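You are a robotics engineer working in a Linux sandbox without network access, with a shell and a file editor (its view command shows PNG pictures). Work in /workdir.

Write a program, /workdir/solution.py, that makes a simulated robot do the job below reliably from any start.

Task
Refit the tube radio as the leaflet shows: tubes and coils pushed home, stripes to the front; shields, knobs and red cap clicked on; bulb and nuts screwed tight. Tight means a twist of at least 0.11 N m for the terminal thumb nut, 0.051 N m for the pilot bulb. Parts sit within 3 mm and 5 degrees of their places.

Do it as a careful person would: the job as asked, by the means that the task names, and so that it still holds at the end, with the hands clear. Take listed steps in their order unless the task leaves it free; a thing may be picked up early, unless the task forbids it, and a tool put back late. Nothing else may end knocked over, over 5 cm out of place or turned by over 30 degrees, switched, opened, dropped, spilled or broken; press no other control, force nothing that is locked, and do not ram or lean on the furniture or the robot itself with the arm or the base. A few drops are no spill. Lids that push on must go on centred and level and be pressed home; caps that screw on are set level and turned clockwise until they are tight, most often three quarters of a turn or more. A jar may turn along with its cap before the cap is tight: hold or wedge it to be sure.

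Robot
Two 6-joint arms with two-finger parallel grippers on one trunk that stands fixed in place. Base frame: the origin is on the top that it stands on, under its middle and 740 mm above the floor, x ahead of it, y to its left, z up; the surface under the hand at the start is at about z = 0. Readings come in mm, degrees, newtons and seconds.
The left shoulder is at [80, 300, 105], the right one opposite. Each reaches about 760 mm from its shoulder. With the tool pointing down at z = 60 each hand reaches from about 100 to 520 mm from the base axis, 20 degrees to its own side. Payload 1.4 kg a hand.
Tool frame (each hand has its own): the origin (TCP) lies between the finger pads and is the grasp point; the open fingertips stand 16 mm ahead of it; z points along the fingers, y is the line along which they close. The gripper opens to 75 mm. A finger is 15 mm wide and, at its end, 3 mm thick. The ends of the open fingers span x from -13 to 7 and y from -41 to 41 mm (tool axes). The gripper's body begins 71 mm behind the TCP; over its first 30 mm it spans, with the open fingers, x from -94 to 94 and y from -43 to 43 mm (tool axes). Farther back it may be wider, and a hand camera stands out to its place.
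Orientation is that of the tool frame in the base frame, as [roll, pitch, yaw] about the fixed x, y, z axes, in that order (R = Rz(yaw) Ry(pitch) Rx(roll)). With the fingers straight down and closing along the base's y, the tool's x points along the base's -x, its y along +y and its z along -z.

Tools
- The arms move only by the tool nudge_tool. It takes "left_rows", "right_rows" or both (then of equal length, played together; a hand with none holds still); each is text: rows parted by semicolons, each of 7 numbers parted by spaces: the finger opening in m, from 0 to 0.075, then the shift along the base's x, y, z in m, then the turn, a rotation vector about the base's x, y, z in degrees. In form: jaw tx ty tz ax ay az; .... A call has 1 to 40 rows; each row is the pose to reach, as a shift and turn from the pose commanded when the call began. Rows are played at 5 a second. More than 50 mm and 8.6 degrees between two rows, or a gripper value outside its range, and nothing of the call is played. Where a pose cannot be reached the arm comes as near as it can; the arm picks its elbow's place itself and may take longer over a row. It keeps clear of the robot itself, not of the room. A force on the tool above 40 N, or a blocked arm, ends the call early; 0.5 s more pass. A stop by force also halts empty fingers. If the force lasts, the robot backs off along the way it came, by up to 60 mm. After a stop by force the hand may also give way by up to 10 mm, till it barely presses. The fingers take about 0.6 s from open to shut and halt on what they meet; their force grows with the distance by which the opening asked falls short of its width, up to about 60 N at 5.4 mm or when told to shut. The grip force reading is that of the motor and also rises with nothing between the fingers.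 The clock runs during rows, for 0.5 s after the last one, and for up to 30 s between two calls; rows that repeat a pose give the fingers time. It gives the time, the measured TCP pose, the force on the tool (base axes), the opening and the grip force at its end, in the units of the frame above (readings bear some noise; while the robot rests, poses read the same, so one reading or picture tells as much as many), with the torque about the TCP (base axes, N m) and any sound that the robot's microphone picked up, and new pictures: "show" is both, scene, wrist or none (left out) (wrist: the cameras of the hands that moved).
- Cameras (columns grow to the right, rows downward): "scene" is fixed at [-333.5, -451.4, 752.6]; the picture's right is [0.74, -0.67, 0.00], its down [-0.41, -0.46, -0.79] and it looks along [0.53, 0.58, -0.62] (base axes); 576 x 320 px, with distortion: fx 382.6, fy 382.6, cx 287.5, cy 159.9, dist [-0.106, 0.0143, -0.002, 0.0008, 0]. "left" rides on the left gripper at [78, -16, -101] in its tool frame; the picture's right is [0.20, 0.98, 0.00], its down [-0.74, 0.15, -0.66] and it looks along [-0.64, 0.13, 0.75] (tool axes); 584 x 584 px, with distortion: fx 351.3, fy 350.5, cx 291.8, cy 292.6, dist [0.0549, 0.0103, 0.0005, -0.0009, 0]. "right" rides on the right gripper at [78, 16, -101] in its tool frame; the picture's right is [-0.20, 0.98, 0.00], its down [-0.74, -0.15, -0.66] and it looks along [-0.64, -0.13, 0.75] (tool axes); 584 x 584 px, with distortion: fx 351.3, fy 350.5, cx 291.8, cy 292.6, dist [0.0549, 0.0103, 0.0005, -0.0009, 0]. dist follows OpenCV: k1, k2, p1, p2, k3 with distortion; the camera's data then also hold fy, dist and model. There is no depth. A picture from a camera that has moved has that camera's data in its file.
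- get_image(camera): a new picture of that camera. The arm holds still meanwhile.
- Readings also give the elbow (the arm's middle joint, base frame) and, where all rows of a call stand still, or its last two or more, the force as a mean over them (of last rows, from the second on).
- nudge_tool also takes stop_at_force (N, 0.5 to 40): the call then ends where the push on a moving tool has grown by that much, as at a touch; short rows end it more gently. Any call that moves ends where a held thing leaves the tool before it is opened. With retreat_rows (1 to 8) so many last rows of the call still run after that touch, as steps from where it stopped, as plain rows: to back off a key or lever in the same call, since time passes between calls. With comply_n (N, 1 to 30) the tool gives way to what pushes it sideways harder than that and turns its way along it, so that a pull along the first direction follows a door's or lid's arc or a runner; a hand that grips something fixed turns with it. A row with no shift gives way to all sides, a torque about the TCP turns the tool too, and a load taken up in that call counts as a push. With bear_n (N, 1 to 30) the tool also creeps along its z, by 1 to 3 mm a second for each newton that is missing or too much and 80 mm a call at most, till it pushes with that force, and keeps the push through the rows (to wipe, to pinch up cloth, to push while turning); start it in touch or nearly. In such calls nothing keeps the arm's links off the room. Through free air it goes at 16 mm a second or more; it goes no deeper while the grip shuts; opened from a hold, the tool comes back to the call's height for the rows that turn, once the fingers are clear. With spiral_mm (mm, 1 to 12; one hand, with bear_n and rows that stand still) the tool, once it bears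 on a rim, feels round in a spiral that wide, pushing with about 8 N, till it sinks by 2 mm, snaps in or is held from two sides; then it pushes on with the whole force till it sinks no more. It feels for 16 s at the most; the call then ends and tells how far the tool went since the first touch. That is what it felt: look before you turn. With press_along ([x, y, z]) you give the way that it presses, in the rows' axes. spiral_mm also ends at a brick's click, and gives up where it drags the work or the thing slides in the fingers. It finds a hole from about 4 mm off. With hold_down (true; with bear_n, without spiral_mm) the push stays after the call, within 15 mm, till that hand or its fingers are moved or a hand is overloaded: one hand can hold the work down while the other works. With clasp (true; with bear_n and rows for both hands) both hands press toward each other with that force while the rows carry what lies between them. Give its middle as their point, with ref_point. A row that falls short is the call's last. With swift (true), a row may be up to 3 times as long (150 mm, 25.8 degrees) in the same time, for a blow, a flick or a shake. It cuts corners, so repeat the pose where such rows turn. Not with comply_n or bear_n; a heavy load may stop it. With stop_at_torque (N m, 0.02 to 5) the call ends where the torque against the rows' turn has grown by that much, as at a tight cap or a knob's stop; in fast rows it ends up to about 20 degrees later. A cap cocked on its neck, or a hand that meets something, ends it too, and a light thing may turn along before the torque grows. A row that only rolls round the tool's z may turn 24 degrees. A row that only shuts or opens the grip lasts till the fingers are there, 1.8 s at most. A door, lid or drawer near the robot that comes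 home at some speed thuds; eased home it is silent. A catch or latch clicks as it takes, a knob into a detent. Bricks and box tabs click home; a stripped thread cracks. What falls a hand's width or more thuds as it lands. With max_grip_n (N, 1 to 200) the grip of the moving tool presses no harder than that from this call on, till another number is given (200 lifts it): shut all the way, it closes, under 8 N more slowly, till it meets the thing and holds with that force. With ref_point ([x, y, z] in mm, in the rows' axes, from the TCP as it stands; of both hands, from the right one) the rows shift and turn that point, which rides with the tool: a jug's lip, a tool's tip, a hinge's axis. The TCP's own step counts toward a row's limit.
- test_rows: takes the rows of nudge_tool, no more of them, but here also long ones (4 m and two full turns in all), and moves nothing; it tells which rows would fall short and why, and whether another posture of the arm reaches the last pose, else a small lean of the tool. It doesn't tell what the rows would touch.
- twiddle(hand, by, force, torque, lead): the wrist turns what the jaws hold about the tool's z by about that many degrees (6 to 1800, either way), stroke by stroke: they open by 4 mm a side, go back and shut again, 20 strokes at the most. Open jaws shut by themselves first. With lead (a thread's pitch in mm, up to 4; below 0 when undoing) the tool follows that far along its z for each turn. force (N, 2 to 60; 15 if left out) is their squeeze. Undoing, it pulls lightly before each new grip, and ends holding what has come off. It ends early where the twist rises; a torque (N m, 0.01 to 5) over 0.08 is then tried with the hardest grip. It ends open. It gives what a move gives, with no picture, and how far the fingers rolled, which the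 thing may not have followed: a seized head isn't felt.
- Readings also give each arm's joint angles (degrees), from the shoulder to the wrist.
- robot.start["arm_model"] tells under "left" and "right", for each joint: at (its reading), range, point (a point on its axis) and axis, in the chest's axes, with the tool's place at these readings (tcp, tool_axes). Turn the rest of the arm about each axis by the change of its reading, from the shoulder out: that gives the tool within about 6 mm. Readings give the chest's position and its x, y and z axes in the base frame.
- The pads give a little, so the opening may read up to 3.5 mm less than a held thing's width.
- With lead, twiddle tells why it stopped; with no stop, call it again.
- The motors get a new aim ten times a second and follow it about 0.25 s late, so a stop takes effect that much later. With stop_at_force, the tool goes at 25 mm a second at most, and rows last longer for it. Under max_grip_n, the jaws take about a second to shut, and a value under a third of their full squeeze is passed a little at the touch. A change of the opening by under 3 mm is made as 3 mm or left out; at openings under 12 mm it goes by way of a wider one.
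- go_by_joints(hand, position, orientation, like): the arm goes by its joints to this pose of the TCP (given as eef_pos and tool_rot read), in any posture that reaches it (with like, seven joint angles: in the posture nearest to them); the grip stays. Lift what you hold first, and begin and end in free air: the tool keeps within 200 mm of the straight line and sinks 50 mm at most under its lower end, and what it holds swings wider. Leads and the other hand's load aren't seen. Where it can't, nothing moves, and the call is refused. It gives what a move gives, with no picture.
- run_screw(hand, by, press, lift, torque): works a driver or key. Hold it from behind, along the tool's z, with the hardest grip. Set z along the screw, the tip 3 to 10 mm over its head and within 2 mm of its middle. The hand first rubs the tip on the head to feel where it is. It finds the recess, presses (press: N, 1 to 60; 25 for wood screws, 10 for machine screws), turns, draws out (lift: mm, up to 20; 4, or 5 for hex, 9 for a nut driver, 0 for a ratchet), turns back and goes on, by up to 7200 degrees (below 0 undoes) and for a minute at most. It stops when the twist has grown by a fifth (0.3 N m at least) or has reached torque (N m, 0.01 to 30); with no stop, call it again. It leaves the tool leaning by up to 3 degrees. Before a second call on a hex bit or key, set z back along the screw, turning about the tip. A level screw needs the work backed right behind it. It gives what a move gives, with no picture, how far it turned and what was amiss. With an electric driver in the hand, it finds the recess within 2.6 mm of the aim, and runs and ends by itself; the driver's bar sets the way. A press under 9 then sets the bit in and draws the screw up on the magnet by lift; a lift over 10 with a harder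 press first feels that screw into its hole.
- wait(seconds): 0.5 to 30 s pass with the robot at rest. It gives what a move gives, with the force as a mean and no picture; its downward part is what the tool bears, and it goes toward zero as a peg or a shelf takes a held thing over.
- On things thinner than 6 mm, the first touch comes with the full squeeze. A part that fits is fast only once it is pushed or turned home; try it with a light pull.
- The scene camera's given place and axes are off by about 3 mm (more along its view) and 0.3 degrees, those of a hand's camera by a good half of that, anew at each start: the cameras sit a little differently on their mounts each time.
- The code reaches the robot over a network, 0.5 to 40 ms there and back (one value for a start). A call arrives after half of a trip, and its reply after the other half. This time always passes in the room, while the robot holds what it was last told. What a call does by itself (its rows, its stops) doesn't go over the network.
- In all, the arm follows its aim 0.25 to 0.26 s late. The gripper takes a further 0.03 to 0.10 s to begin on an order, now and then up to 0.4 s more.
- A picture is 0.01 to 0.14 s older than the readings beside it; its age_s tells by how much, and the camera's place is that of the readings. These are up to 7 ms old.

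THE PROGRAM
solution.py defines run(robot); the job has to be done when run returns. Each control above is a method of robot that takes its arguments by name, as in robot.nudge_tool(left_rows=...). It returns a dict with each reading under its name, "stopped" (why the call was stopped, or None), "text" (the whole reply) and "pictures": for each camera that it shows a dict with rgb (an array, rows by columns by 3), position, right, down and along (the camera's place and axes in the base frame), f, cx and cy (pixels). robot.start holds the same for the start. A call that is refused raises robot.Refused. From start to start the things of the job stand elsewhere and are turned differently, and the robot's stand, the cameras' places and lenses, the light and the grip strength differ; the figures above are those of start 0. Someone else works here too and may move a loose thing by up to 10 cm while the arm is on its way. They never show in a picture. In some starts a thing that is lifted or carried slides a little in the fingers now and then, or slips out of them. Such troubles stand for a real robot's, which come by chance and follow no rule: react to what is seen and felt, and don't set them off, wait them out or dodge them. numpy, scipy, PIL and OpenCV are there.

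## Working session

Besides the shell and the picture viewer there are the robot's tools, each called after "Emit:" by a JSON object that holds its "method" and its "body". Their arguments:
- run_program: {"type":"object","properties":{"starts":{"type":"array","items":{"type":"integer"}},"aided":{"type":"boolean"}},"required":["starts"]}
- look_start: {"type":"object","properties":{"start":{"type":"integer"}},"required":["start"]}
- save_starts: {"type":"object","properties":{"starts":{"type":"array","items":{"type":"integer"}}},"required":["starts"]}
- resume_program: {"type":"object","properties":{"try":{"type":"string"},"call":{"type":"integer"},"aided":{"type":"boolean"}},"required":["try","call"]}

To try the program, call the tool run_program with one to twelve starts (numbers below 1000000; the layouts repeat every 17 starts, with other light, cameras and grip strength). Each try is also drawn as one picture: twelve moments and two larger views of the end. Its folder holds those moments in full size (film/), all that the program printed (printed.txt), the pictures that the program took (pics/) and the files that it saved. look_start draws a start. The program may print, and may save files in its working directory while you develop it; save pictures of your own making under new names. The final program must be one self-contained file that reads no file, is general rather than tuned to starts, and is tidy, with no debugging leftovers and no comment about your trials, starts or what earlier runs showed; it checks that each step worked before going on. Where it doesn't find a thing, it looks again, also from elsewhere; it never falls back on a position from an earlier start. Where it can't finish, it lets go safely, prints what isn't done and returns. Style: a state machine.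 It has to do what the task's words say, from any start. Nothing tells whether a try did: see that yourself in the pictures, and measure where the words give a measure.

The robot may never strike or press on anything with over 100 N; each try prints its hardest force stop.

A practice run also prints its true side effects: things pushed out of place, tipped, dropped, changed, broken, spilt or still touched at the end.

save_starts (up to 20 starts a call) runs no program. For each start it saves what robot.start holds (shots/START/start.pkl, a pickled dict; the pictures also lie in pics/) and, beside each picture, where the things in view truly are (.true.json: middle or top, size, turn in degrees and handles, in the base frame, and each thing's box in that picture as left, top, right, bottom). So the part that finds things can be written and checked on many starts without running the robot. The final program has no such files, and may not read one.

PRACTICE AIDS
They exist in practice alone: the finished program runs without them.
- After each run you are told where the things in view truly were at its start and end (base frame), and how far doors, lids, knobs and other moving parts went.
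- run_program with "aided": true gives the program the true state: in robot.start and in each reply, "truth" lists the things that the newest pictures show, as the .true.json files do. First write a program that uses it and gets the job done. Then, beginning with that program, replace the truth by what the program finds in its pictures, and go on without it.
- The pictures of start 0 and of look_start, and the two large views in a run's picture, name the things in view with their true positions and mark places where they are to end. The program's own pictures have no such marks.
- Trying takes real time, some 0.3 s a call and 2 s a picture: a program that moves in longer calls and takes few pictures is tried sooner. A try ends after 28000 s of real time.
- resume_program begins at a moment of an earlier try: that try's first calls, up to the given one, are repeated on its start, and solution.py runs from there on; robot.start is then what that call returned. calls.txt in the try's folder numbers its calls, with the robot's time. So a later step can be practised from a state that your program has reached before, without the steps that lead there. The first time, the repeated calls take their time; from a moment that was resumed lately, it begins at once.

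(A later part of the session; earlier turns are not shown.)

```bash
cd /workdir && cat src/25_contours* src/30_things* src/35_room*
```

```text
# ---------------------------------------------------------------------------------- contours
# A contour is a tuple of arrays: points, tangents, outward directions, and the colour classes
# on their inner and outer side.

TABLE_GREEN = np.array([100.0, 135.0, 110.0])
# Ranges of hue, saturation and brightness once the table has its usual green. They may overlap.
COLOURS = {'table': ((118, 160), (0.17, 0.4), (42, 230)),
           'wood': ((31, 48), (0.33, 0.55), (68, 999)),
           'red': ((-18, 16), (0.42, 1), (50, 999)),
           'yellow': ((35, 62), (0.56, 1), (60, 999)),
           'blue': ((200, 290), (0.2, 1), (35, 999)),
           'brown': ((-15, 35), (0.2, 0.8), (20, 130)),
           'brass': ((38, 90), (0.52, 1), (35, 999)),
           'copper': ((-60, 29), (0.2, 1), (45, 999)),
           'dark': ((-60, 300), (0, 1), (0, 66)),
           'grey': ((-60, 300), (0, 0.165), (45, 999)),
           'pale': ((-60, 118), (0, 0.3), (80, 999)),
           'white': ((-60, 300), (0, 0.2), (140, 999))}


@lru_cache(None)
def bits(names):
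    return sum(1 << [*COLOURS, 'any'].index(name) for name in names.split())


def circle(radius, height, inner, outer, count, centre=(0, 0)):
    angles = np.arange(count) * 360 / count
    return (ring(radius, height, angles) + (*centre, 0), ring(1, 0, angles + 90), ring(1, 0, angles),
            np.full(count, bits(inner)), np.full(count, bits(outer)))


def stroke(start, end, outward, inner, outer, count):
    along = np.subtract(end, start)
    return (start + np.outer((np.arange(count) + 1) / (count + 1), along), np.tile(along, (count, 1)),
            np.tile(outward, (count, 1)), np.full(count, bits(inner)), np.full(count, bits(outer)))


def joined(contours):
    return tuple(np.concatenate(column) for column in zip(*contours))


def only(contour, keep):
    return tuple(column[keep] for column in contour)
# ------------------------------------------------------------------------------------- parts
# A part's frame has z along its axis, the origin in the foot of its body and the stripe at -x.
# The chassis' frame has its origin in the middle of the top plate and its front at -x.

@dataclass(eq=False)
class Kind:
    name: str
    outline: tuple       # (radius, height, colours up to the next corner), from the foot up
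    grips: tuple = ()    # (height on the part, how far that point is ahead of the TCP)
    seat: float = 0.0    # height of its foot over the plate when it is home
    entry: float = 0.0   # ... when it first meets its socket
    clear: float = 0.0   # ... when it passes over all that it encloses
    stripe: tuple = ()   # (colour, top); it is 4 mm wide and begins at the foot
    pins: float = 0.0    # their length
    glass: tuple = ()    # (radius, height) of a clear envelope
    post: float = 0.0    # radius of what stands on the plate to take it
    twist: float = 0.0   # N m that count as tight

    def __post_init__(self):
        self.corners = np.array([corner[:2] for corner in self.outline], float)
        self.colours = np.array([bits(corner[2]) for corner in self.outline[:-1]])
        self.sides = np.diff(self.corners, axis=0)
        self.normals = unit(self.sides)[:, ::-1] * (1, -1)
        self.hull = np.array([*self.corners, *self.glass, (10 * (self.pins > 0), -self.pins)])
        self.radius, self.height = self.hull.max(0)
        self.middle = np.array([0, 0, (self.height - self.pins) / 2])
        self.opening = 2 * self.radius + 12
        lying = min((self.resting(tilt) for tilt in np.arange(75, 105, 0.5)),
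                    key=lambda frame: placed(frame, self.middle)[2])
        self.rests = self.resting(0), lying, self.resting(180)
        at, side = (np.repeat(column, 9, 0) for column in self.spread(self.radius / 5 + self.height / 25))
        angle = np.arange(len(side)) * 41.7
        colours = self.colours[side]
        weights = at[:, 0] / np.sqrt((colours[:, None] == colours) @ at[:, 0])
        self.skin = only((ring(*at.T, angle), ring(*self.normals[side].T, angle), colours, weights), colours > 0)

    def resting(self, tilt):
        """Its frame when it rests at this tilt with its middle over the origin."""
        frame = pose(axes=rot(1, tilt)) @ pose(-self.middle)
        return shifted(frame, -self.extent(frame)[0] * UP)

    def extent(self, frame):
        """The heights of its lowest and highest point."""
        heights = frame[2, 3] + self.hull[:, 1] * frame[2, 2]
        radii = self.hull[:, 0] * length(frame[2, :2])
        return np.min(heights - radii), np.max(heights + radii)

    def spheres(self):
        size = min(self.radius, self.height / 2)
        heights = np.linspace(size - self.pins, self.height - size, int(self.height / size) + 1)
        return np.array([(0, 0, height, self.radius + 1) for height in heights])

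    def spread(self, spacing):
        """Points spread evenly along the outline, with the side that each lies on."""
        ends = np.r_[0, np.cumsum(length(self.sides))]
        at = np.interp(np.arange(spacing / 2, ends[-1], spacing), ends, np.arange(len(ends)))
        side = at.astype(int)
        return self.corners[side] + self.sides[side] * (at % 1)[:, None], side

    def showing(self, points, eye):
        """Which points the part does not hide: their rays meet none of its cones."""
        points, rays = points[:, None], unit(eye - points)[:, None]
        across, up = self.normals[:, 0] ** 2, self.normals[:, 1]
        level = np.sum(self.normals * self.corners[:-1], 1) - up * points[..., 2]
        a = across * length(rays[..., :2]) ** 2 - (up * rays[..., 2]) ** 2 + 1e-12
        b = across * np.sum((points * rays)[..., :2], -1) + level * up * rays[..., 2]
        c = across * length(points[..., :2]) ** 2 - level ** 2
        steps = (np.multiply.outer((-1, 1), np.sqrt(np.maximum(b * b - a * c, 0))) - b) / a
        hits = points + steps[..., None] * rays
        hits = np.stack([length(hits[..., :2]), hits[..., 2]], -1) - self.corners[:-1]
        along = np.sum(hits * self.sides, -1) / length(self.sides) ** 2
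        met = (np.abs(np.sum(hits * self.normals, -1)) < 0.01) & (np.abs(along - 0.5) < 0.5)
        return ~(met & (steps > 0.5)).any((0, 2))

    def contour(self, eye, spacing=1.5):
        """Its silhouette and the plain edges within it, as seen from the eye."""
        at, side = self.spread(spacing)
        normal = self.normals[side]
        cosine = np.sum(normal * (at - (0, eye[2])), 1) / (normal[:, 0] * length(eye[:2]) + 1e-9)
        at, side, normal, cosine = only((at, side, normal, cosine), np.abs(cosine) < 0.9)
        contours = [(ring(*at.T, angle), ring(*self.sides[side].T, angle), ring(*normal.T, angle),
                     self.colours[side], np.full(len(side), bits('any')))
                    for angle in heading(eye) + np.outer((-1, 1), np.degrees(np.arccos(cosine)))]
        counts = (2 * np.pi * self.corners[1:-1, 0] / spacing).astype(int)
        above = np.repeat(np.arange(len(counts)), counts) + 1
        angle = np.concatenate([np.linspace(0, 360, count, endpoint=False) for count in counts])
        points, tangents = ring(*self.corners[above].T, angle), ring(1, 0, angle + 90)
        lower, upper = (ring(*self.normals[side].T, angle) for side in (above - 1, above))
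        slants = [np.sum(normal * unit(eye - points), 1) for normal in (lower, upper)]
        first, second = self.colours[above - 1], self.colours[above]
        anything = np.full(len(above), bits('any'))
        contours.append(only((points, tangents, lower + upper, np.where(slants[0] > 0, first, second), anything),
                             slants[0] * slants[1] < 0))
        plain = (first & second == 0) | (np.sum(lower * upper, 1) < 0.4)
        contours.append(only((points, tangents, ring(*self.sides[above].T, angle), first,
                              np.where(second, second, anything)), plain & (np.minimum(*slants) > 0.2)))
        contour = joined(contours)
        return only(contour, (contour[3] > 0) & self.showing(contour[0], eye))


def coil(colour, stripe):
    wound = colour + ' copper'
    outline = ((0, 0, colour), (16, 0, colour), (16, 15, wound), (16.4, 17, wound),
               (16.4, 45, colour), (16, 51, ''), (18, 51, colour), (18, 56, colour),
               (13, 56, colour), (13, 52, colour), (0, 52))
    return Kind(colour + ' coil', outline, ((48, 0), (50, 8)), 0, 14, 14, (stripe, 13), 14)


def knob(name, colour, skirt, top, inlay):
    outline = ((0, 0, ''), (3.3, 0, colour), (skirt, 0, colour), (skirt, 3, colour),
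               (skirt - 1, 4.5, colour), (top + 0.8, 16, colour), (top, 19, colour + ' wood grey'),
               (inlay, 19, 'brass'), (inlay - 1, 19.8, 'brass'), (0, 20))
    return Kind(name, outline, ((12, 9), (14, 11)), 3, 16, 16, post=5)


def tube(name, colour, stripe, base, mica, silver, glass, grip):
    """mica: the discs' radius and heights; silver: the corners of the mirrored top."""
    disc, low, high = mica
    outline = ((0, 0, colour), (base, 0, colour), (base, 23, ''), (4, 24, ''), (4, low, ''),
               (disc, low, ''), (disc / 2, low + 0.5, ''), (disc / 2, high - 0.5, ''),
               (disc, high, 'grey'), (0, high, ''), (0, silver[0][1], ''),
               *((*corner, 'grey') for corner in silver))
    return Kind(name, outline, ((grip, 0),), 0, 14, 14, (stripe, 21), 14, glass)


LIGHT = 'pale grey'
NUT = Kind('thumb nut', ((2.8, 0, 'brass'), (7, 0, 'brass'), (7, 4, 'brass'), (11, 4, 'brass'),
                         (10.8, 14, 'brass'), (2.8, 14, ''), (2.8, 0)),
           ((9, 10), (10, 12)), 6, 19, 19, post=7, twist=0.11)
BULB = Kind('pilot bulb', ((0, 0, 'brass'), (2.5, 0, 'brass'), (4.2, 2, 'brass'), (4.2, 10, 'brass'),
                           (5.8, 10, 'brass'), (6, 12, 'pale'), (7.5, 15, 'pale'),
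                           (7.5, 24, 'pale'), (5.5, 28.5, 'pale'), (0, 30)),
            ((20, 9), (21, 14)), 2, 12, 12, post=10.5, twist=0.051)
CAP = Kind('red cap', ((0, 12, ''), (11, 12, ''), (11, 0, ''), (13.5, 0, 'grey'), (13.5, 12, 'red'),
                       (13, 30, 'red'), (9.5, 36.5, 'red'), (0, 39)),
           ((22, 6), (23, 11)), 0, 12, 33)
SHIELD = Kind('tube shield', ((0, 0, 'dark grey'), (20, 0, 'grey'), (20, 76, 'grey'),
                              (16.5, 82, 'grey'), (6, 82, ''), (0, 82)),
              ((62, 2), (64, 9), (42, 4)), 0, 7, 75, post=18)
SMALL_KNOB = knob('small knob', 'brown', 12.5, 9.8, 6.3)
LARGE_KNOB = knob('large knob', 'dark', 18.5, 15.8, 9.5)
RED_COIL, YELLOW_COIL, BLUE_COIL = coil('red', LIGHT), coil('yellow', 'dark'), coil('blue', LIGHT)
SLIM_TUBE = tube('slim tube', 'dark', LIGHT, 14, (10, 30, 57), ((10.5, 67), (5, 73), (0, 74)),
                 ((13.5, 60),), 52)
POWER_TUBE = tube('power tube', 'brown', LIGHT, 16, (13.5, 36, 74.5), ((10.5, 88), (7, 96), (0, 97)),
                  ((20, 58), (18, 68), (12.5, 88)), 60)
RECTIFIER = tube('rectifier tube', LIGHT, 'red', 16, (15.5, 37, 76), ((13, 94), (4, 99.5), (0, 100)),
                 ((22, 62), (23, 74), (20, 87)), 74)
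MAST_FOOT = Kind('foot of the mast', ((0, 0, ''), (50, 0, 'grey dark'), (50, 50, 'grey dark'), (0, 50)))

PLATE_HEIGHT, HOLDER_HEIGHT = 50.0, 20.0
# The leaflet's steps in their order, with each part's place on the plate.
STEPS = ((NUT, (-70, 152)), (NUT, (-70, 102)), (BULB, (-70, -148)), (CAP, (-70, -148)),
         (LARGE_KNOB, (-70, -24)), (SMALL_KNOB, (-70, 42)), (SMALL_KNOB, (-70, -88)),
         (BLUE_COIL, (-4, -140)), (YELLOW_COIL, (-4, 0)), (RED_COIL, (-4, 140)),
         (SLIM_TUBE, (-4, -70)), (SLIM_TUBE, (-4, 70)), (SHIELD, (-4, 70)), (SHIELD, (-4, -70)),
         (RECTIFIER, (64, -25)), (POWER_TUBE, (64, 55)), (POWER_TUBE, (64, 130)))


@dataclass(eq=False)
class Part:
    kind: Kind
    frame: np.ndarray
    stripe_seen: bool = False
    in_socket: bool = False
    fitted: bool = False

    @property
    def middle(self):
        return placed(self.frame, self.kind.middle)

    def block(self):
        return column(self.frame, self.kind.radius, -self.kind.pins, self.kind.height)
# --------------------------------------------------------------------------------- obstacles

ROOMY = 25.0  # a clearance beyond which nothing is gained


class Block:
    """A box between two corners of a frame, its upright edges rounded."""

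    def __init__(self, frame, low, high, rounding=0.0):
        self.frame = frame @ pose(np.add(low, high) / 2)
        self.half, self.rounding = np.subtract(high, low) / 2, rounding
        self.span = np.abs(self.frame[:3, :3]) @ self.half

    def distance(self, points):
        def corner(a, b):
            return np.hypot(np.maximum(a, 0), np.maximum(b, 0)) + np.minimum(np.maximum(a, b), 0)
        local = np.abs((points - self.frame[:3, 3]) @ self.frame[:3, :3]) - self.half
        x, y, z = np.moveaxis(local, -1, 0)
        return corner(corner(x + self.rounding, y + self.rounding) - self.rounding, z)


def column(frame, radius, low, high):
    return Block(frame, (-radius, -radius, low), (radius, radius, high), radius)


def clearance(spheres, blocks, enough=ROOMY):
    """The least gap to the blocks for each set of spheres (..., spheres, x y z radius)."""
    flat = spheres.reshape(-1, 4)
    gaps = np.full(len(flat), enough)
    low, high = (flat[:, :3].T - flat[:, 3] - enough).copy(), (flat[:, :3].T + flat[:, 3] + enough).copy()
    lowest, highest = low.min(1, initial=np.inf), high.max(1, initial=-np.inf)
    for block in blocks:
        first, last = block.frame[:3, 3] - block.span, block.frame[:3, 3] + block.span
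        if (lowest < last).all() and (highest > first).all():
            near = np.flatnonzero(((low < last[:, None]) & (high > first[:, None])).all(0))
            gaps[near] = np.minimum(gaps[near], block.distance(flat[near, :3]) - flat[near, 3])
    return gaps.reshape(spheres.shape[:-1]).min(-1)


def moved_spheres(frames, spheres):
    spheres = np.asarray(spheres, float)
    centres = spheres[:, :3] @ np.swapaxes(frames[..., :3, :3], -1, -2) + frames[..., None, :3, 3]
    return np.concatenate([centres, np.broadcast_to(spheres[:, 3:], centres.shape[:-1] + (1,))], -1)


def finger_section(depth):
    """Back edge, front edge and thickness of a finger at some z of the tool."""
    return np.interp(depth, [-52, -38, -22, 15.5], [-92, -60, -40, -7]), 7.0, 6.9 - depth / 4


@lru_cache(None)
def hand_spheres(hand, jaw):
    spheres = []
    for depth in (13.8, 9, 3, -4, -13, -24, -37, -53):
        back, front, thick = finger_section(depth)
        count = 2 + int((front - back - thick) / max(14, 1.1 * thick))
        spheres += [(x, side * (jaw + thick) / 2, depth, thick / 2) for side in (-1, 1)
                    for x in np.linspace(back + thick / 2, front - thick / 2 + 0.5, count)]
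    spheres += [(x, y, -80, 17) for x in (-82, -56, -30, -4) for y in (-30, 0, 30)]
    spheres += [(-44, 0, z, 35) for z in (-110, -145, -180)] + [(-82, 0, -104, 19)]
    camera = np.array([83, -17.5 if hand == 'left' else 17.5, -107, 18])
    spheres += [camera, *np.linspace((-15, 0, -122, 13), camera * [1, 1, 1, 0.6], 5)[1:4]]
    return np.array(spheres, float)


LINK_SPHERES = {1: [(0, 0, z, 38) for z in (120, 170, 215, 264)],
                2: [(x, 0, 58, 38) for x in (55, 105, 155, 200, 245)],
                3: [(48, 0, -28, 36), (68, 0, -74, 38)]}


def foot_blocks(frame):
    return [column(frame, 48, 0, 140), Block(frame, (-38, -102, 0), (38, 102, 12))]


def mast_blocks(frame):
    return [column(frame, 51, 0, 52), Block(frame, (-36, -36, 0), (36, 36, 80)),
            column(frame, 28, 0, 115), column(frame @ pose((0, 0, 90), rot(1, -21)), 26, 0, 600)]


def chassis_blocks(frame):
    blocks = [Block(frame, (-107, -180, -PLATE_HEIGHT), (103, 180, 0)),
              Block(frame, (38, -163, 0), (94, -87, 57))]
    for kind, place in STEPS:
        if kind.post:
            blocks.append(column(frame @ pose((*place, 0)), kind.post, 0, kind.entry))
    return blocks
```

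```bash
cd /workdir && cat src/40_vision* src/42_plate* src/44_finding*
```

```text
# ---------------------------------------------------------------------------------- pictures

def camera_pose(data):
    axes = np.array([data['right'], data['down'], data['along']], float).T
    return pose(data['position'], Rotation.from_matrix(axes).as_matrix())


def white_balance(pictures):
    """Gains that give the table its usual green in one camera's pictures."""
    pixels = np.concatenate([rgb[::4, ::4].reshape(-1, 3) for rgb in pictures]).astype(float)
    red, green, blue = pixels.T
    table = (green ** 2 > 1.3 * red * blue) & (green > np.maximum(red, blue)) & (green > 50)
    return TABLE_GREEN / np.median(pixels[table], 0) if table.sum() > 200 else np.ones(3)


class View:
    """A picture of a hand camera, with the colour classes of all that the hand leaves free."""

    def __init__(self, data, model, joints, width, gains):
        self.model, self.joints, self.width = model, joints, width
        self.focus, self.centre = np.array([data['f'], data['fy']]), np.array([data['cx'], data['cy']])
        self.distortion, self.rgb = data['dist'], data['rgb']
        self.place()
        self.classify(gains)

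    def place(self):
        self.camera = self.model.tool(self.joints) @ self.model.mount()
        self.eye = self.camera[:3, 3]

    def classify(self, gains):
        smooth = cv2.GaussianBlur(self.rgb.astype(np.float32), (0, 0), 0.7) * np.float32(gains)
        hsv = cv2.cvtColor(smooth, cv2.COLOR_RGB2HSV)
        hsv[..., 0] = (hsv[..., 0] + 60) % 360 - 60
        self.classes = np.full(hsv.shape[:2], bits('any'), np.uint16)
        for name, ranges in COLOURS.items():
            self.classes[cv2.inRange(hsv, *np.array(ranges, float).T.copy()) > 0] |= bits(name)
        hulls = [list(itertools.product((-95, 10), (-70, 70), (-90, -58)))]
        for side in (-1, 1):
            hulls.append([(x, side * (self.width / 2 + y), depth) for depth in (16, -22, -38, -52, -68)
                          for x in finger_section(depth)[:2] for y in (0, finger_section(depth)[2])])
        for hull in hulls:
            seen = placed(inverse(self.model.mount()), hull)
            corners = cv2.convexHull(np.int32(seen[:, :2] / seen[:, 2:] * self.focus + self.centre))
            cv2.fillConvexPoly(self.classes, corners, 0)
            cv2.polylines(self.classes, [corners], True, 0, 5)

    def project(self, points):
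        seen = (points - self.eye) @ self.camera[:3, :3]
        flat = np.clip(seen[..., :2] / np.maximum(seen[..., 2:], 1e-3), -2, 2)
        square = np.sum(flat ** 2, -1, keepdims=True)
        k1, k2, p1, p2 = self.distortion[:4]
        scale = 1 + square * (k1 + k2 * square) + 2 * flat @ [[p2], [p1]]
        return (flat * scale + square * (p2, p1)) * self.focus + self.centre

    def classes_at(self, pixels):
        """Zero where a pixel is outside the picture or shows the hand."""
        column, row = np.moveaxis(np.rint(pixels).astype(int), -1, 0)
        rows, columns = self.classes.shape
        inside = (row >= 0) & (row < rows) & (column >= 0) & (column < columns)
        return self.classes[row * inside, column * inside] * inside

    def sees(self, points, blocks):
        seen = self.classes_at(self.project(points)) > 0
        seen[seen] = in_sight(points[seen], self.eye, blocks)
        return seen

    def edges(self, frame, contour, reach):
        """Seek the edge across each contour point, up to reach pixels away.

        Gives how each point moves with a twist of the frame, how far off its edge is, and how
        sure that edge is.
        """
        points, tangents, outward, inner, outer = contour
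        points = placed(frame, points)
        pixels = self.project(points)
        slope = np.stack([self.project(points + step) - pixels for step in np.eye(3) / 100], -1) * 100
        normal = unit(turned(slope @ frame[:3, :3], tangents))[:, ::-1] * (1, -1)
        normal *= np.sign(np.sum(normal * turned(slope @ frame[:3, :3], outward), -1))[:, None]
        offsets = np.arange(-reach - 2.5, reach + 2.6, 0.5)
        across = np.float32(pixels[:, None] + offsets[:, None] * normal[:, None])
        colours = cv2.remap(self.rgb, across, None, cv2.INTER_CUBIC).astype(float)
        classes = self.classes_at(across)
        step = length(colours[:, 7:-3] + colours[:, 6:-4] - colours[:, 4:-6] - colours[:, 3:-7])
        before, after = classes[:, :-10], classes[:, 10:]
        fits = (before & inner[:, None] > 0) * 0.7 + 0.3
        fits *= ((after & outer[:, None] > 0) & (after & inner[:, None] == 0)) * 0.5 + 0.5
        peaks = (step >= np.roll(step, 1, 1)) & (step >= np.roll(step, -1, 1))
        peaks[:, [0, -1]] = False
        sure = peaks * fits * step / (step + 30) * (before > 0) * (after > 0)
        best = np.argmax(sure * (1 - 0.3 * np.abs(offsets[5:-5]) / reach), 1)
        low, top, high = (step[np.arange(len(best)), (best + i) % step.shape[1]] for i in (-1, 0, 1))
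        miss = offsets[best + 5] + 0.25 * (high - low) / np.maximum(2 * top - high - low, 1e-3)
        shift = np.einsum('ni,nij->nj', normal, slope)
        change = np.c_[shift, np.radians(np.cross(points - frame[:3, 3], shift))]
        seen = (classes[:, len(offsets) // 2 - 5] > 0) & (classes[:, len(offsets) // 2 + 5] > 0)
        return change[seen], miss[seen], sure[np.arange(len(best)), best][seen]


def in_sight(points, eyes, blocks):
    """Whether no block stands between points and eyes."""
    shares = np.linspace(0.14, 0.9, 24)[:, None] ** 2
    rays = points[..., None, :] + (eyes - points)[..., None, :] * shares
    return clearance(np.insert(rays, 3, 0, -1), blocks, 0.1) > 0


@dataclass
class Match:
    frame: np.ndarray
    covariance: np.ndarray
    found: float  # contour points that have their edge
    share: float  # ... as a share of those in view


def match_edges(views, contour_of, frame, spread, reaches, noise=1.0, start=None):
    """Move a frame till its contour lies on the edges of the pictures.

    The columns of spread are the twists by which the frame may be off, one deviation each.
    """
    state = np.zeros(spread.shape[1])
    if start is not None:
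        state = np.linalg.lstsq(spread, twist_between(frame, start), rcond=None)[0]
    for reach in reaches:
        now = twisted(frame, spread @ state)
        contours = [(view, contour_of(now, view)) for view in views]
        edges = [view.edges(now, contour, reach) for view, contour in contours if len(contour[0])]
        if not edges:
            return Match(frame, spread @ spread.T, 0, 0)
        change, miss, sure = (np.concatenate(column) for column in zip(*edges))
        change, step = change @ spread, np.zeros_like(state)
        for scale in np.geomspace(reach, max(0.9, reach / 4), 5):
            weight = sure / (1 + ((miss - change @ step) / scale) ** 2) ** 2 / noise ** 2
            normal = change.T * weight @ change + np.eye(len(state))
            step = np.linalg.solve(normal, change.T @ (weight * miss) - state)
        state = state + step
    found = np.sum(np.minimum(1, 2.5 * sure) * (np.abs(miss - change @ step) < 1.2))
    return Match(twisted(frame, spread @ state), spread @ np.linalg.solve(normal, spread.T),
                 found, found / max(len(miss), 1))


def agreement(view, points, colours):
    """For each point: 1 if it shows one of its colours, -1 if another, 0 if it is not seen."""
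    classes = view.classes_at(view.project(points))
    return (classes & colours > 0) * 2.0 - (classes > 0)


def search(score, frame, spread, rounds=4, count=600):
    """The best of many random frames round the given one, closing in round by round."""
    random = np.random.default_rng(0)
    best = np.zeros(spread.shape[1])
    for scale in 1.3 * 0.55 ** np.arange(rounds):
        states = best + scale * random.normal(size=(count, len(best))) * (np.arange(count) > 0)[:, None]
        twists = states @ spread.T
        frames = pose(frame[:3, 3] + twists[:, :3], from_rotvec(twists[:, 3:]) @ frame[:3, :3])
        scores = score(frames) - 0.002 * np.sum(states ** 2, 1)
        best = states[np.argmax(scores)]
    return twisted(frame, spread @ best)
# ------------------------------------------------------------------ the print on the chassis

DISCS = (('red', -4, 140), ('dark', -4, 70), ('yellow', -4, 0), ('dark', -4, -70),
         ('blue', -4, -140), ('brown', 64, 130), ('brown', 64, 55), ('white', 64, -25))


@lru_cache(None)
def plate_contour():
    contours = []
    for colour, x, y in DISCS:
        if colour != 'dark':
            contours.append(circle(21.3, 0, colour, 'grey', 60, (x, y)))
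        arrow = np.array([(x - 22.2, y, 0), (x - 28.2, y + 3.5, 0), (x - 28.2, y - 3.5, 0)])
        contours += [stroke(a, b, a + b - 2 * arrow.mean(0), 'white', 'grey', 3)
                     for a, b in zip(arrow, np.roll(arrow, 1, 0))]
    return joined(contours)


def plate_score(views, frames):
    """How well the coloured discs are where these frames of the chassis would have them."""
    spots = np.concatenate([ring(13, 0, np.arange(0, 360, 90)) + (x, y, 0) for _, x, y in DISCS])
    colours = np.repeat([bits(colour) for colour, _, _ in DISCS], 4)
    points = spots @ np.swapaxes(frames[:, :3, :3], 1, 2) + frames[:, None, :3, 3]
    return sum(np.maximum(agreement(view, points, colours), -0.3).mean(1) for view in views)


def find_chassis(views):
    x, y, yaw = np.mgrid[180:520:12, -500:500:12, -24:25:8].reshape(3, -1)
    frames = pose(np.c_[x, y, np.full(len(x), PLATE_HEIGHT)], rot(2, yaw))
    scores = np.max([plate_score([view], frames) for view in views], 0) - np.abs(yaw) / 100
    return frames[np.argmax(scores)] if scores.max() > 0.25 else None


def learn_from_plate(view, chassis, blocks):
    """Improve an arm's calibration by one picture of the plate; False if too little shows."""
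    spread = np.linalg.cholesky(view.model.doubt(view.joints))
    plate = inverse(view.camera) @ chassis
    contour = plate_contour()
    points, tangents, outward, *colours = only(
        contour, in_sight(placed(chassis, contour[0]), view.eye, blocks))
    contour = (placed(plate, points), tangents @ plate[:3, :3].T, outward @ plate[:3, :3].T, *colours)
    start, reaches = None, (5, 3, 2)
    if length(length(spread) * [1, 1, 1, 4, 4, 4]) > 2.5:
        start = search(lambda frames: plate_score([view], frames @ plate), view.camera, spread, 5, 1500)
        reaches = (20, 12, 8) + reaches
    match = match_edges([view], lambda *_: contour, view.camera, spread * 3, reaches, start=start)
    if match.found < 60 or match.share < 0.6:
        return False
    view.model.learn(view.joints, view.camera @ inverse(match.frame) @ view.camera, match.covariance)
    view.place()
    return True


def table_walls(views, margin):
    """Blocks that begin a margin beyond the back and the sides of the green table."""
    x, y = np.arange(0, 1200, 10), np.arange(-1400, 1400, 10)
    spots = np.stack(np.broadcast_arrays(x[:, None], y, 0), -1)
    green = sum(np.maximum(agreement(view, spots, bits('table')), -0.5) for view in views) > 0
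    green = ndimage.label(ndimage.binary_opening(green, np.ones((3, 3))))[0]
    sizes = np.bincount(green.ravel())
    green = (green > 0) & (sizes[green] > 250)
    back, (right, left) = x[green.sum(1) > 8][-1], y[green.sum(0) > 8][[0, -1]]
    return [Block(pose(), (back + margin, -2000, -500), (2000, 2000, 1500)),
            Block(pose(), (120, max(left + margin, 420), -500), (2000, 2000, 1500)),
            Block(pose(), (120, -2000, -500), (2000, min(right - margin, -420), 1500))]
# ------------------------------------------------------------------ finding things in pictures

def on_table(shift, turn, height=0.0, tilt=0.0):
    """The spread of a thing that rests on something level."""
    spread = np.diag([shift, shift, height, tilt, tilt, turn])
    return spread[:, spread.any(0)]


def spotted(frames, points):
    """The same points in each of many frames."""
    return points @ np.swapaxes(frames[:, :3, :3], 1, 2) + frames[:, None, :3, 3]


def find_leaflet(views, chassis):
    """The block taken by the sheet that leans back behind the chassis."""
    def sheet(y, up):
        return np.stack(np.broadcast_arrays(0.45 * up, y, 0.89 * up), -1).reshape(-1, 3)

    along, up, ends = np.linspace(-195, 195, 9), np.arange(15, 150, 40), np.array([[-1], [1]])
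    paper = np.r_[sheet(along, 10), sheet(ends * 200, up)]
    table = np.r_[sheet(along, 0) - (10, 0, 0), sheet(ends * 222, up)]
    colours = np.repeat([bits(LIGHT), bits('table')], [len(paper), len(table)])
    behind = placed(chassis, sheet(1.5 * along, 0) + (200, 0, -PLATE_HEIGHT))
    blocks = chassis_blocks(chassis)
    views = sorted(views, key=lambda view: -view.sees(behind, blocks).sum() / length(view.eye - behind[4]))[:10]

    def score(frames):
        points = spotted(frames, np.r_[paper, table])
        return np.tanh(sum(agreement(view, points, colours) for view in views) / 3).mean(1)

    def contour(frame, view):
        edges = joined([stroke(*sheet(ends * 210, 0), -UP, LIGHT, 'table', 60)]
                       + [stroke(*sheet(y, np.array([0, 280])), (0, y, 0), LIGHT, 'any', 30) for y in (-210, 210)])
        return only(edges, in_sight(placed(frame, edges[0]), view.eye, blocks))

    frame = search(score, chassis @ pose((200, 0, -PLATE_HEIGHT)), on_table(1, 1) * (30, 80, 6), 6, 1500)
    if score(frame[None])[0] < 0.35:
        return []
    frame = match_edges(views, contour, frame, on_table(8, 2), (10, 6, 4), 4).frame
    return [Block(frame @ pose(axes=rot(1, 26)), (-2, -213, 0), (150, 213, 300))]


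def colour_share(views, points, colours):
    """The share of the pictures in which each point has one of its colours; NaN if none shows it."""
    votes, seen = np.zeros((2, *points.shape[:-1]))
    for view in views:
        weight = np.maximum(1 - length(points - view.eye) / 700, 0) ** 2
        classes = view.classes_at(view.project(points))
        votes += weight * (classes & colours > 0)
        seen += weight * (classes > 0)
    return votes / np.where(seen > 0.03, seen, np.nan)


def table_grid(walls, step):
    back, left, right = (wall.frame[i, 3] + sign * wall.half[i]
                         for wall, i, sign in zip(walls, (0, 1, 1), (-1, -1, 1)))
    return np.dstack(np.meshgrid(np.arange(-20, back - 45, step), np.arange(right + 45, left - 45, step),
                                 0.0, indexing='ij'))


def boxes_round(mask, grid, least, height):
    """A block over each patch of a mask that covers at least so many square mm."""
    labels, count = ndimage.label(mask)
    step, blocks = grid[1, 0, 0] - grid[0, 0, 0], []
    for patch in (grid[labels == label + 1] for label in range(count)):
        if len(patch) * step ** 2 >= least:
            middle, size, turn = cv2.minAreaRect(np.float32(patch[:, :2]))
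            half = (np.array(size) + step) / 2
            blocks.append(Block(pose((*middle, 0), rot(2, turn)), (*-half, 0), (*half, height)))
    return blocks


def find_holders(views, walls):
    grid = table_grid(walls, 4)
    wood = colour_share(views, grid + HOLDER_HEIGHT * UP, bits('wood')) > 0.4
    wood = ndimage.binary_closing(ndimage.binary_opening(wood), iterations=4)
    wood &= colour_share(views, grid + HOLDER_HEIGHT * UP, bits('table')) < 0.25
    return boxes_round(ndimage.binary_opening(ndimage.binary_fill_holes(wood), np.ones((2, 2))),
                       grid, 4000, HOLDER_HEIGHT)


def find_clutter(views, walls, blocks):
    """Tall blocks over all else that covers a good piece of the table."""
    grid = table_grid(walls, 8)
    covered = colour_share(views, grid, bits('table')) < 0.02
    covered[covered] = clearance(np.insert(grid[covered], 3, 0, 1)[:, None], blocks) > 20
    covered[covered] = np.any([view.sees(grid[covered], blocks) for view in views], 0)
    return boxes_round(ndimage.binary_opening(covered, np.ones((4, 4))), grid, 1500, 185)


def best_views(views, point, size, blocks, count=4):
    """Near pictures that show a point and its surroundings, from differing directions."""
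    around = point + np.r_[ring(size, 0, np.arange(0, 360, 90)), [(0, 0, 0), (0, 0, size)]]
    views = [view for view in views if length(view.eye - point) < 560 and view.classes_at(view.project(point))]
    worth = np.array([view.sees(around, blocks).mean() ** 3 * 300 / length(view.eye - point) for view in views])
    rays, chosen = unit(np.reshape([view.eye for view in views], (-1, 3)) - point), []
    while len(chosen) < count and worth.max(initial=0) > 0.15:
        best = np.argmax(worth)
        chosen.append(views[best])
        worth *= np.minimum(angle_between(rays, rays[best]) / 35, 1)
    return chosen


def likeness(kind, frames, views):
    """From 0 to 1: how well the colours in and round each frame suit a part of this kind."""
    points, normals, colours, weights = kind.skin
    points, normals = spotted(frames, points), normals @ np.swapaxes(frames[:, :3, :3], 1, 2)
    sums = np.zeros((4, len(frames)))
    for view in views:
        facing = np.sum(normals * unit(view.eye - points), -1)
        inside, outside = (view.classes_at(view.project(points + reach * normals))
                           for reach in (0, 2.5 + kind.radius / 6))
        face = weights * np.maximum(facing - 0.15, 0) * (inside > 0)
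        rim = weights * np.maximum(0.4 - np.abs(facing), 0) * (outside > 0)
        apart = 0.5 * (outside & colours == 0) + 0.5 * (outside & bits('table wood') > 0)
        sums += [terms.sum(1) for terms in (face * (inside & colours > 0), face, rim * apart, rim)]
    sums[1::2] += weights.sum() * np.array([[0.01], [0.002]])
    return sums[0] / sums[1] * (0.2 + 0.8 * sums[2] / sums[3])


def contour_of(kind):
    return lambda frame, view: kind.contour(placed(inverse(frame), view.eye))


def match_part(kind, frame, views, spread, reaches=(8, 5, 3, 2)):
    """Fit a part by its edges; the spread's turns are about its middle."""
    def contour(centred, view):
        points, *rest = kind.contour(placed(inverse(centred), view.eye) + kind.middle)
        return points - kind.middle, *rest
    match = match_edges(views, contour, frame @ pose(kind.middle), spread, reaches)
    match.frame = match.frame @ pose(-kind.middle)
    return match


def closer_fit(kind, frame, views, shift, turn):
    """The best frame near the given one for a part at rest, and how sure it is, from 0 to 1."""
    back = pose(-kind.middle)
    frame = search(lambda frames: likeness(kind, frames @ back, views), frame @ pose(kind.middle),
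                   on_table(shift, turn * (abs(frame[2, 2]) < 0.7)), 3, 40) @ back
    frame = match_part(kind, frame, views, on_table(3, 5 * (abs(frame[2, 2]) < 0.7)), (6, 3)).frame
    matches = [match_part(kind, frame, [view], on_table(1.5, 1, 1), (4, 2)) for view in views]
    edges = np.mean([match.share for match in matches])
    return frame, likeness(kind, frame[None], views)[0] * np.sqrt(edges)


def sightings(kinds, views, grid, decks, blocks):
    """Likely parts of these kinds, as (sureness, part), on the table or on top of the decks."""
    spots, ground = grid + 7 * UP, np.full(grid.shape[:2], bits('table'))
    for deck, colours in decks:
        over = deck.distance(grid + UP) < 0
        spots[over, 2] += deck.frame[2, 3] + deck.half[2]
        ground[over] |= bits(colours)
    covered = colour_share(views, spots, ground) < 0.55
    covered[covered] = clearance(np.insert(spots[covered], 3, 0, 1)[:, None], blocks) > 4
    depth = ndimage.distance_transform_edt(covered) * (grid[1, 0, 0] - grid[0, 0, 0])
    cells = np.argwhere(depth > 5)
    guesses = {kind: [] for kind in kinds}
    for tile in np.unique(cells // 12, axis=0):
        inside = cells[(cells // 12 == tile).all(1)]
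        places, depths = spots[tuple(inside.T)], depth[tuple(inside.T)]
        seeing = best_views(views, places[np.argmax(depths)] + 8 * UP, 14, blocks)
        for kind in kinds if seeing else ():
            tried = (inside % round(kind.radius / 7) == 0).all(1) & (depths > kind.radius / 3)
            upright, lying, inverted = kind.rests
            frames = (pose(places[tried] - 7 * UP)[:, None] @ [upright, inverted, *SPINS[::3] @ lying]).reshape(-1, 4, 4)
            frames = frames[colour_share(seeing, spotted(frames, kind.middle[None])[:, 0],
                                         np.bitwise_or.reduce(kind.colours)) > 0.3]
            if len(frames):
                scores = likeness(kind, frames, seeing)
                for rest in (frames[:, 2, 2] > 0.7, frames[:, 2, 2] < 0.7):
                    best = np.argmax(scores * rest)
                    guesses[kind].append((scores[best] * rest[best], frames[best], seeing))
    for kind, found in guesses.items():
        for score, frame, seeing in sorted(found, key=lambda guess: -guess[0])[:14]:
            if score > 0.25:
                seeing = best_views(views, placed(frame, kind.middle), kind.height / 2, blocks) or seeing
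                frames = [frame]
                if abs(frame[2, 2]) < 0.7:
                    frames.append(twisted(frame @ pose(kind.middle), np.r_[np.zeros(5), 180]) @ pose(-kind.middle))
                for frame in frames:
                    frame, sureness = closer_fit(kind, frame, seeing, kind.radius / 4, 10)
                    yield sureness, Part(kind, frame)
```

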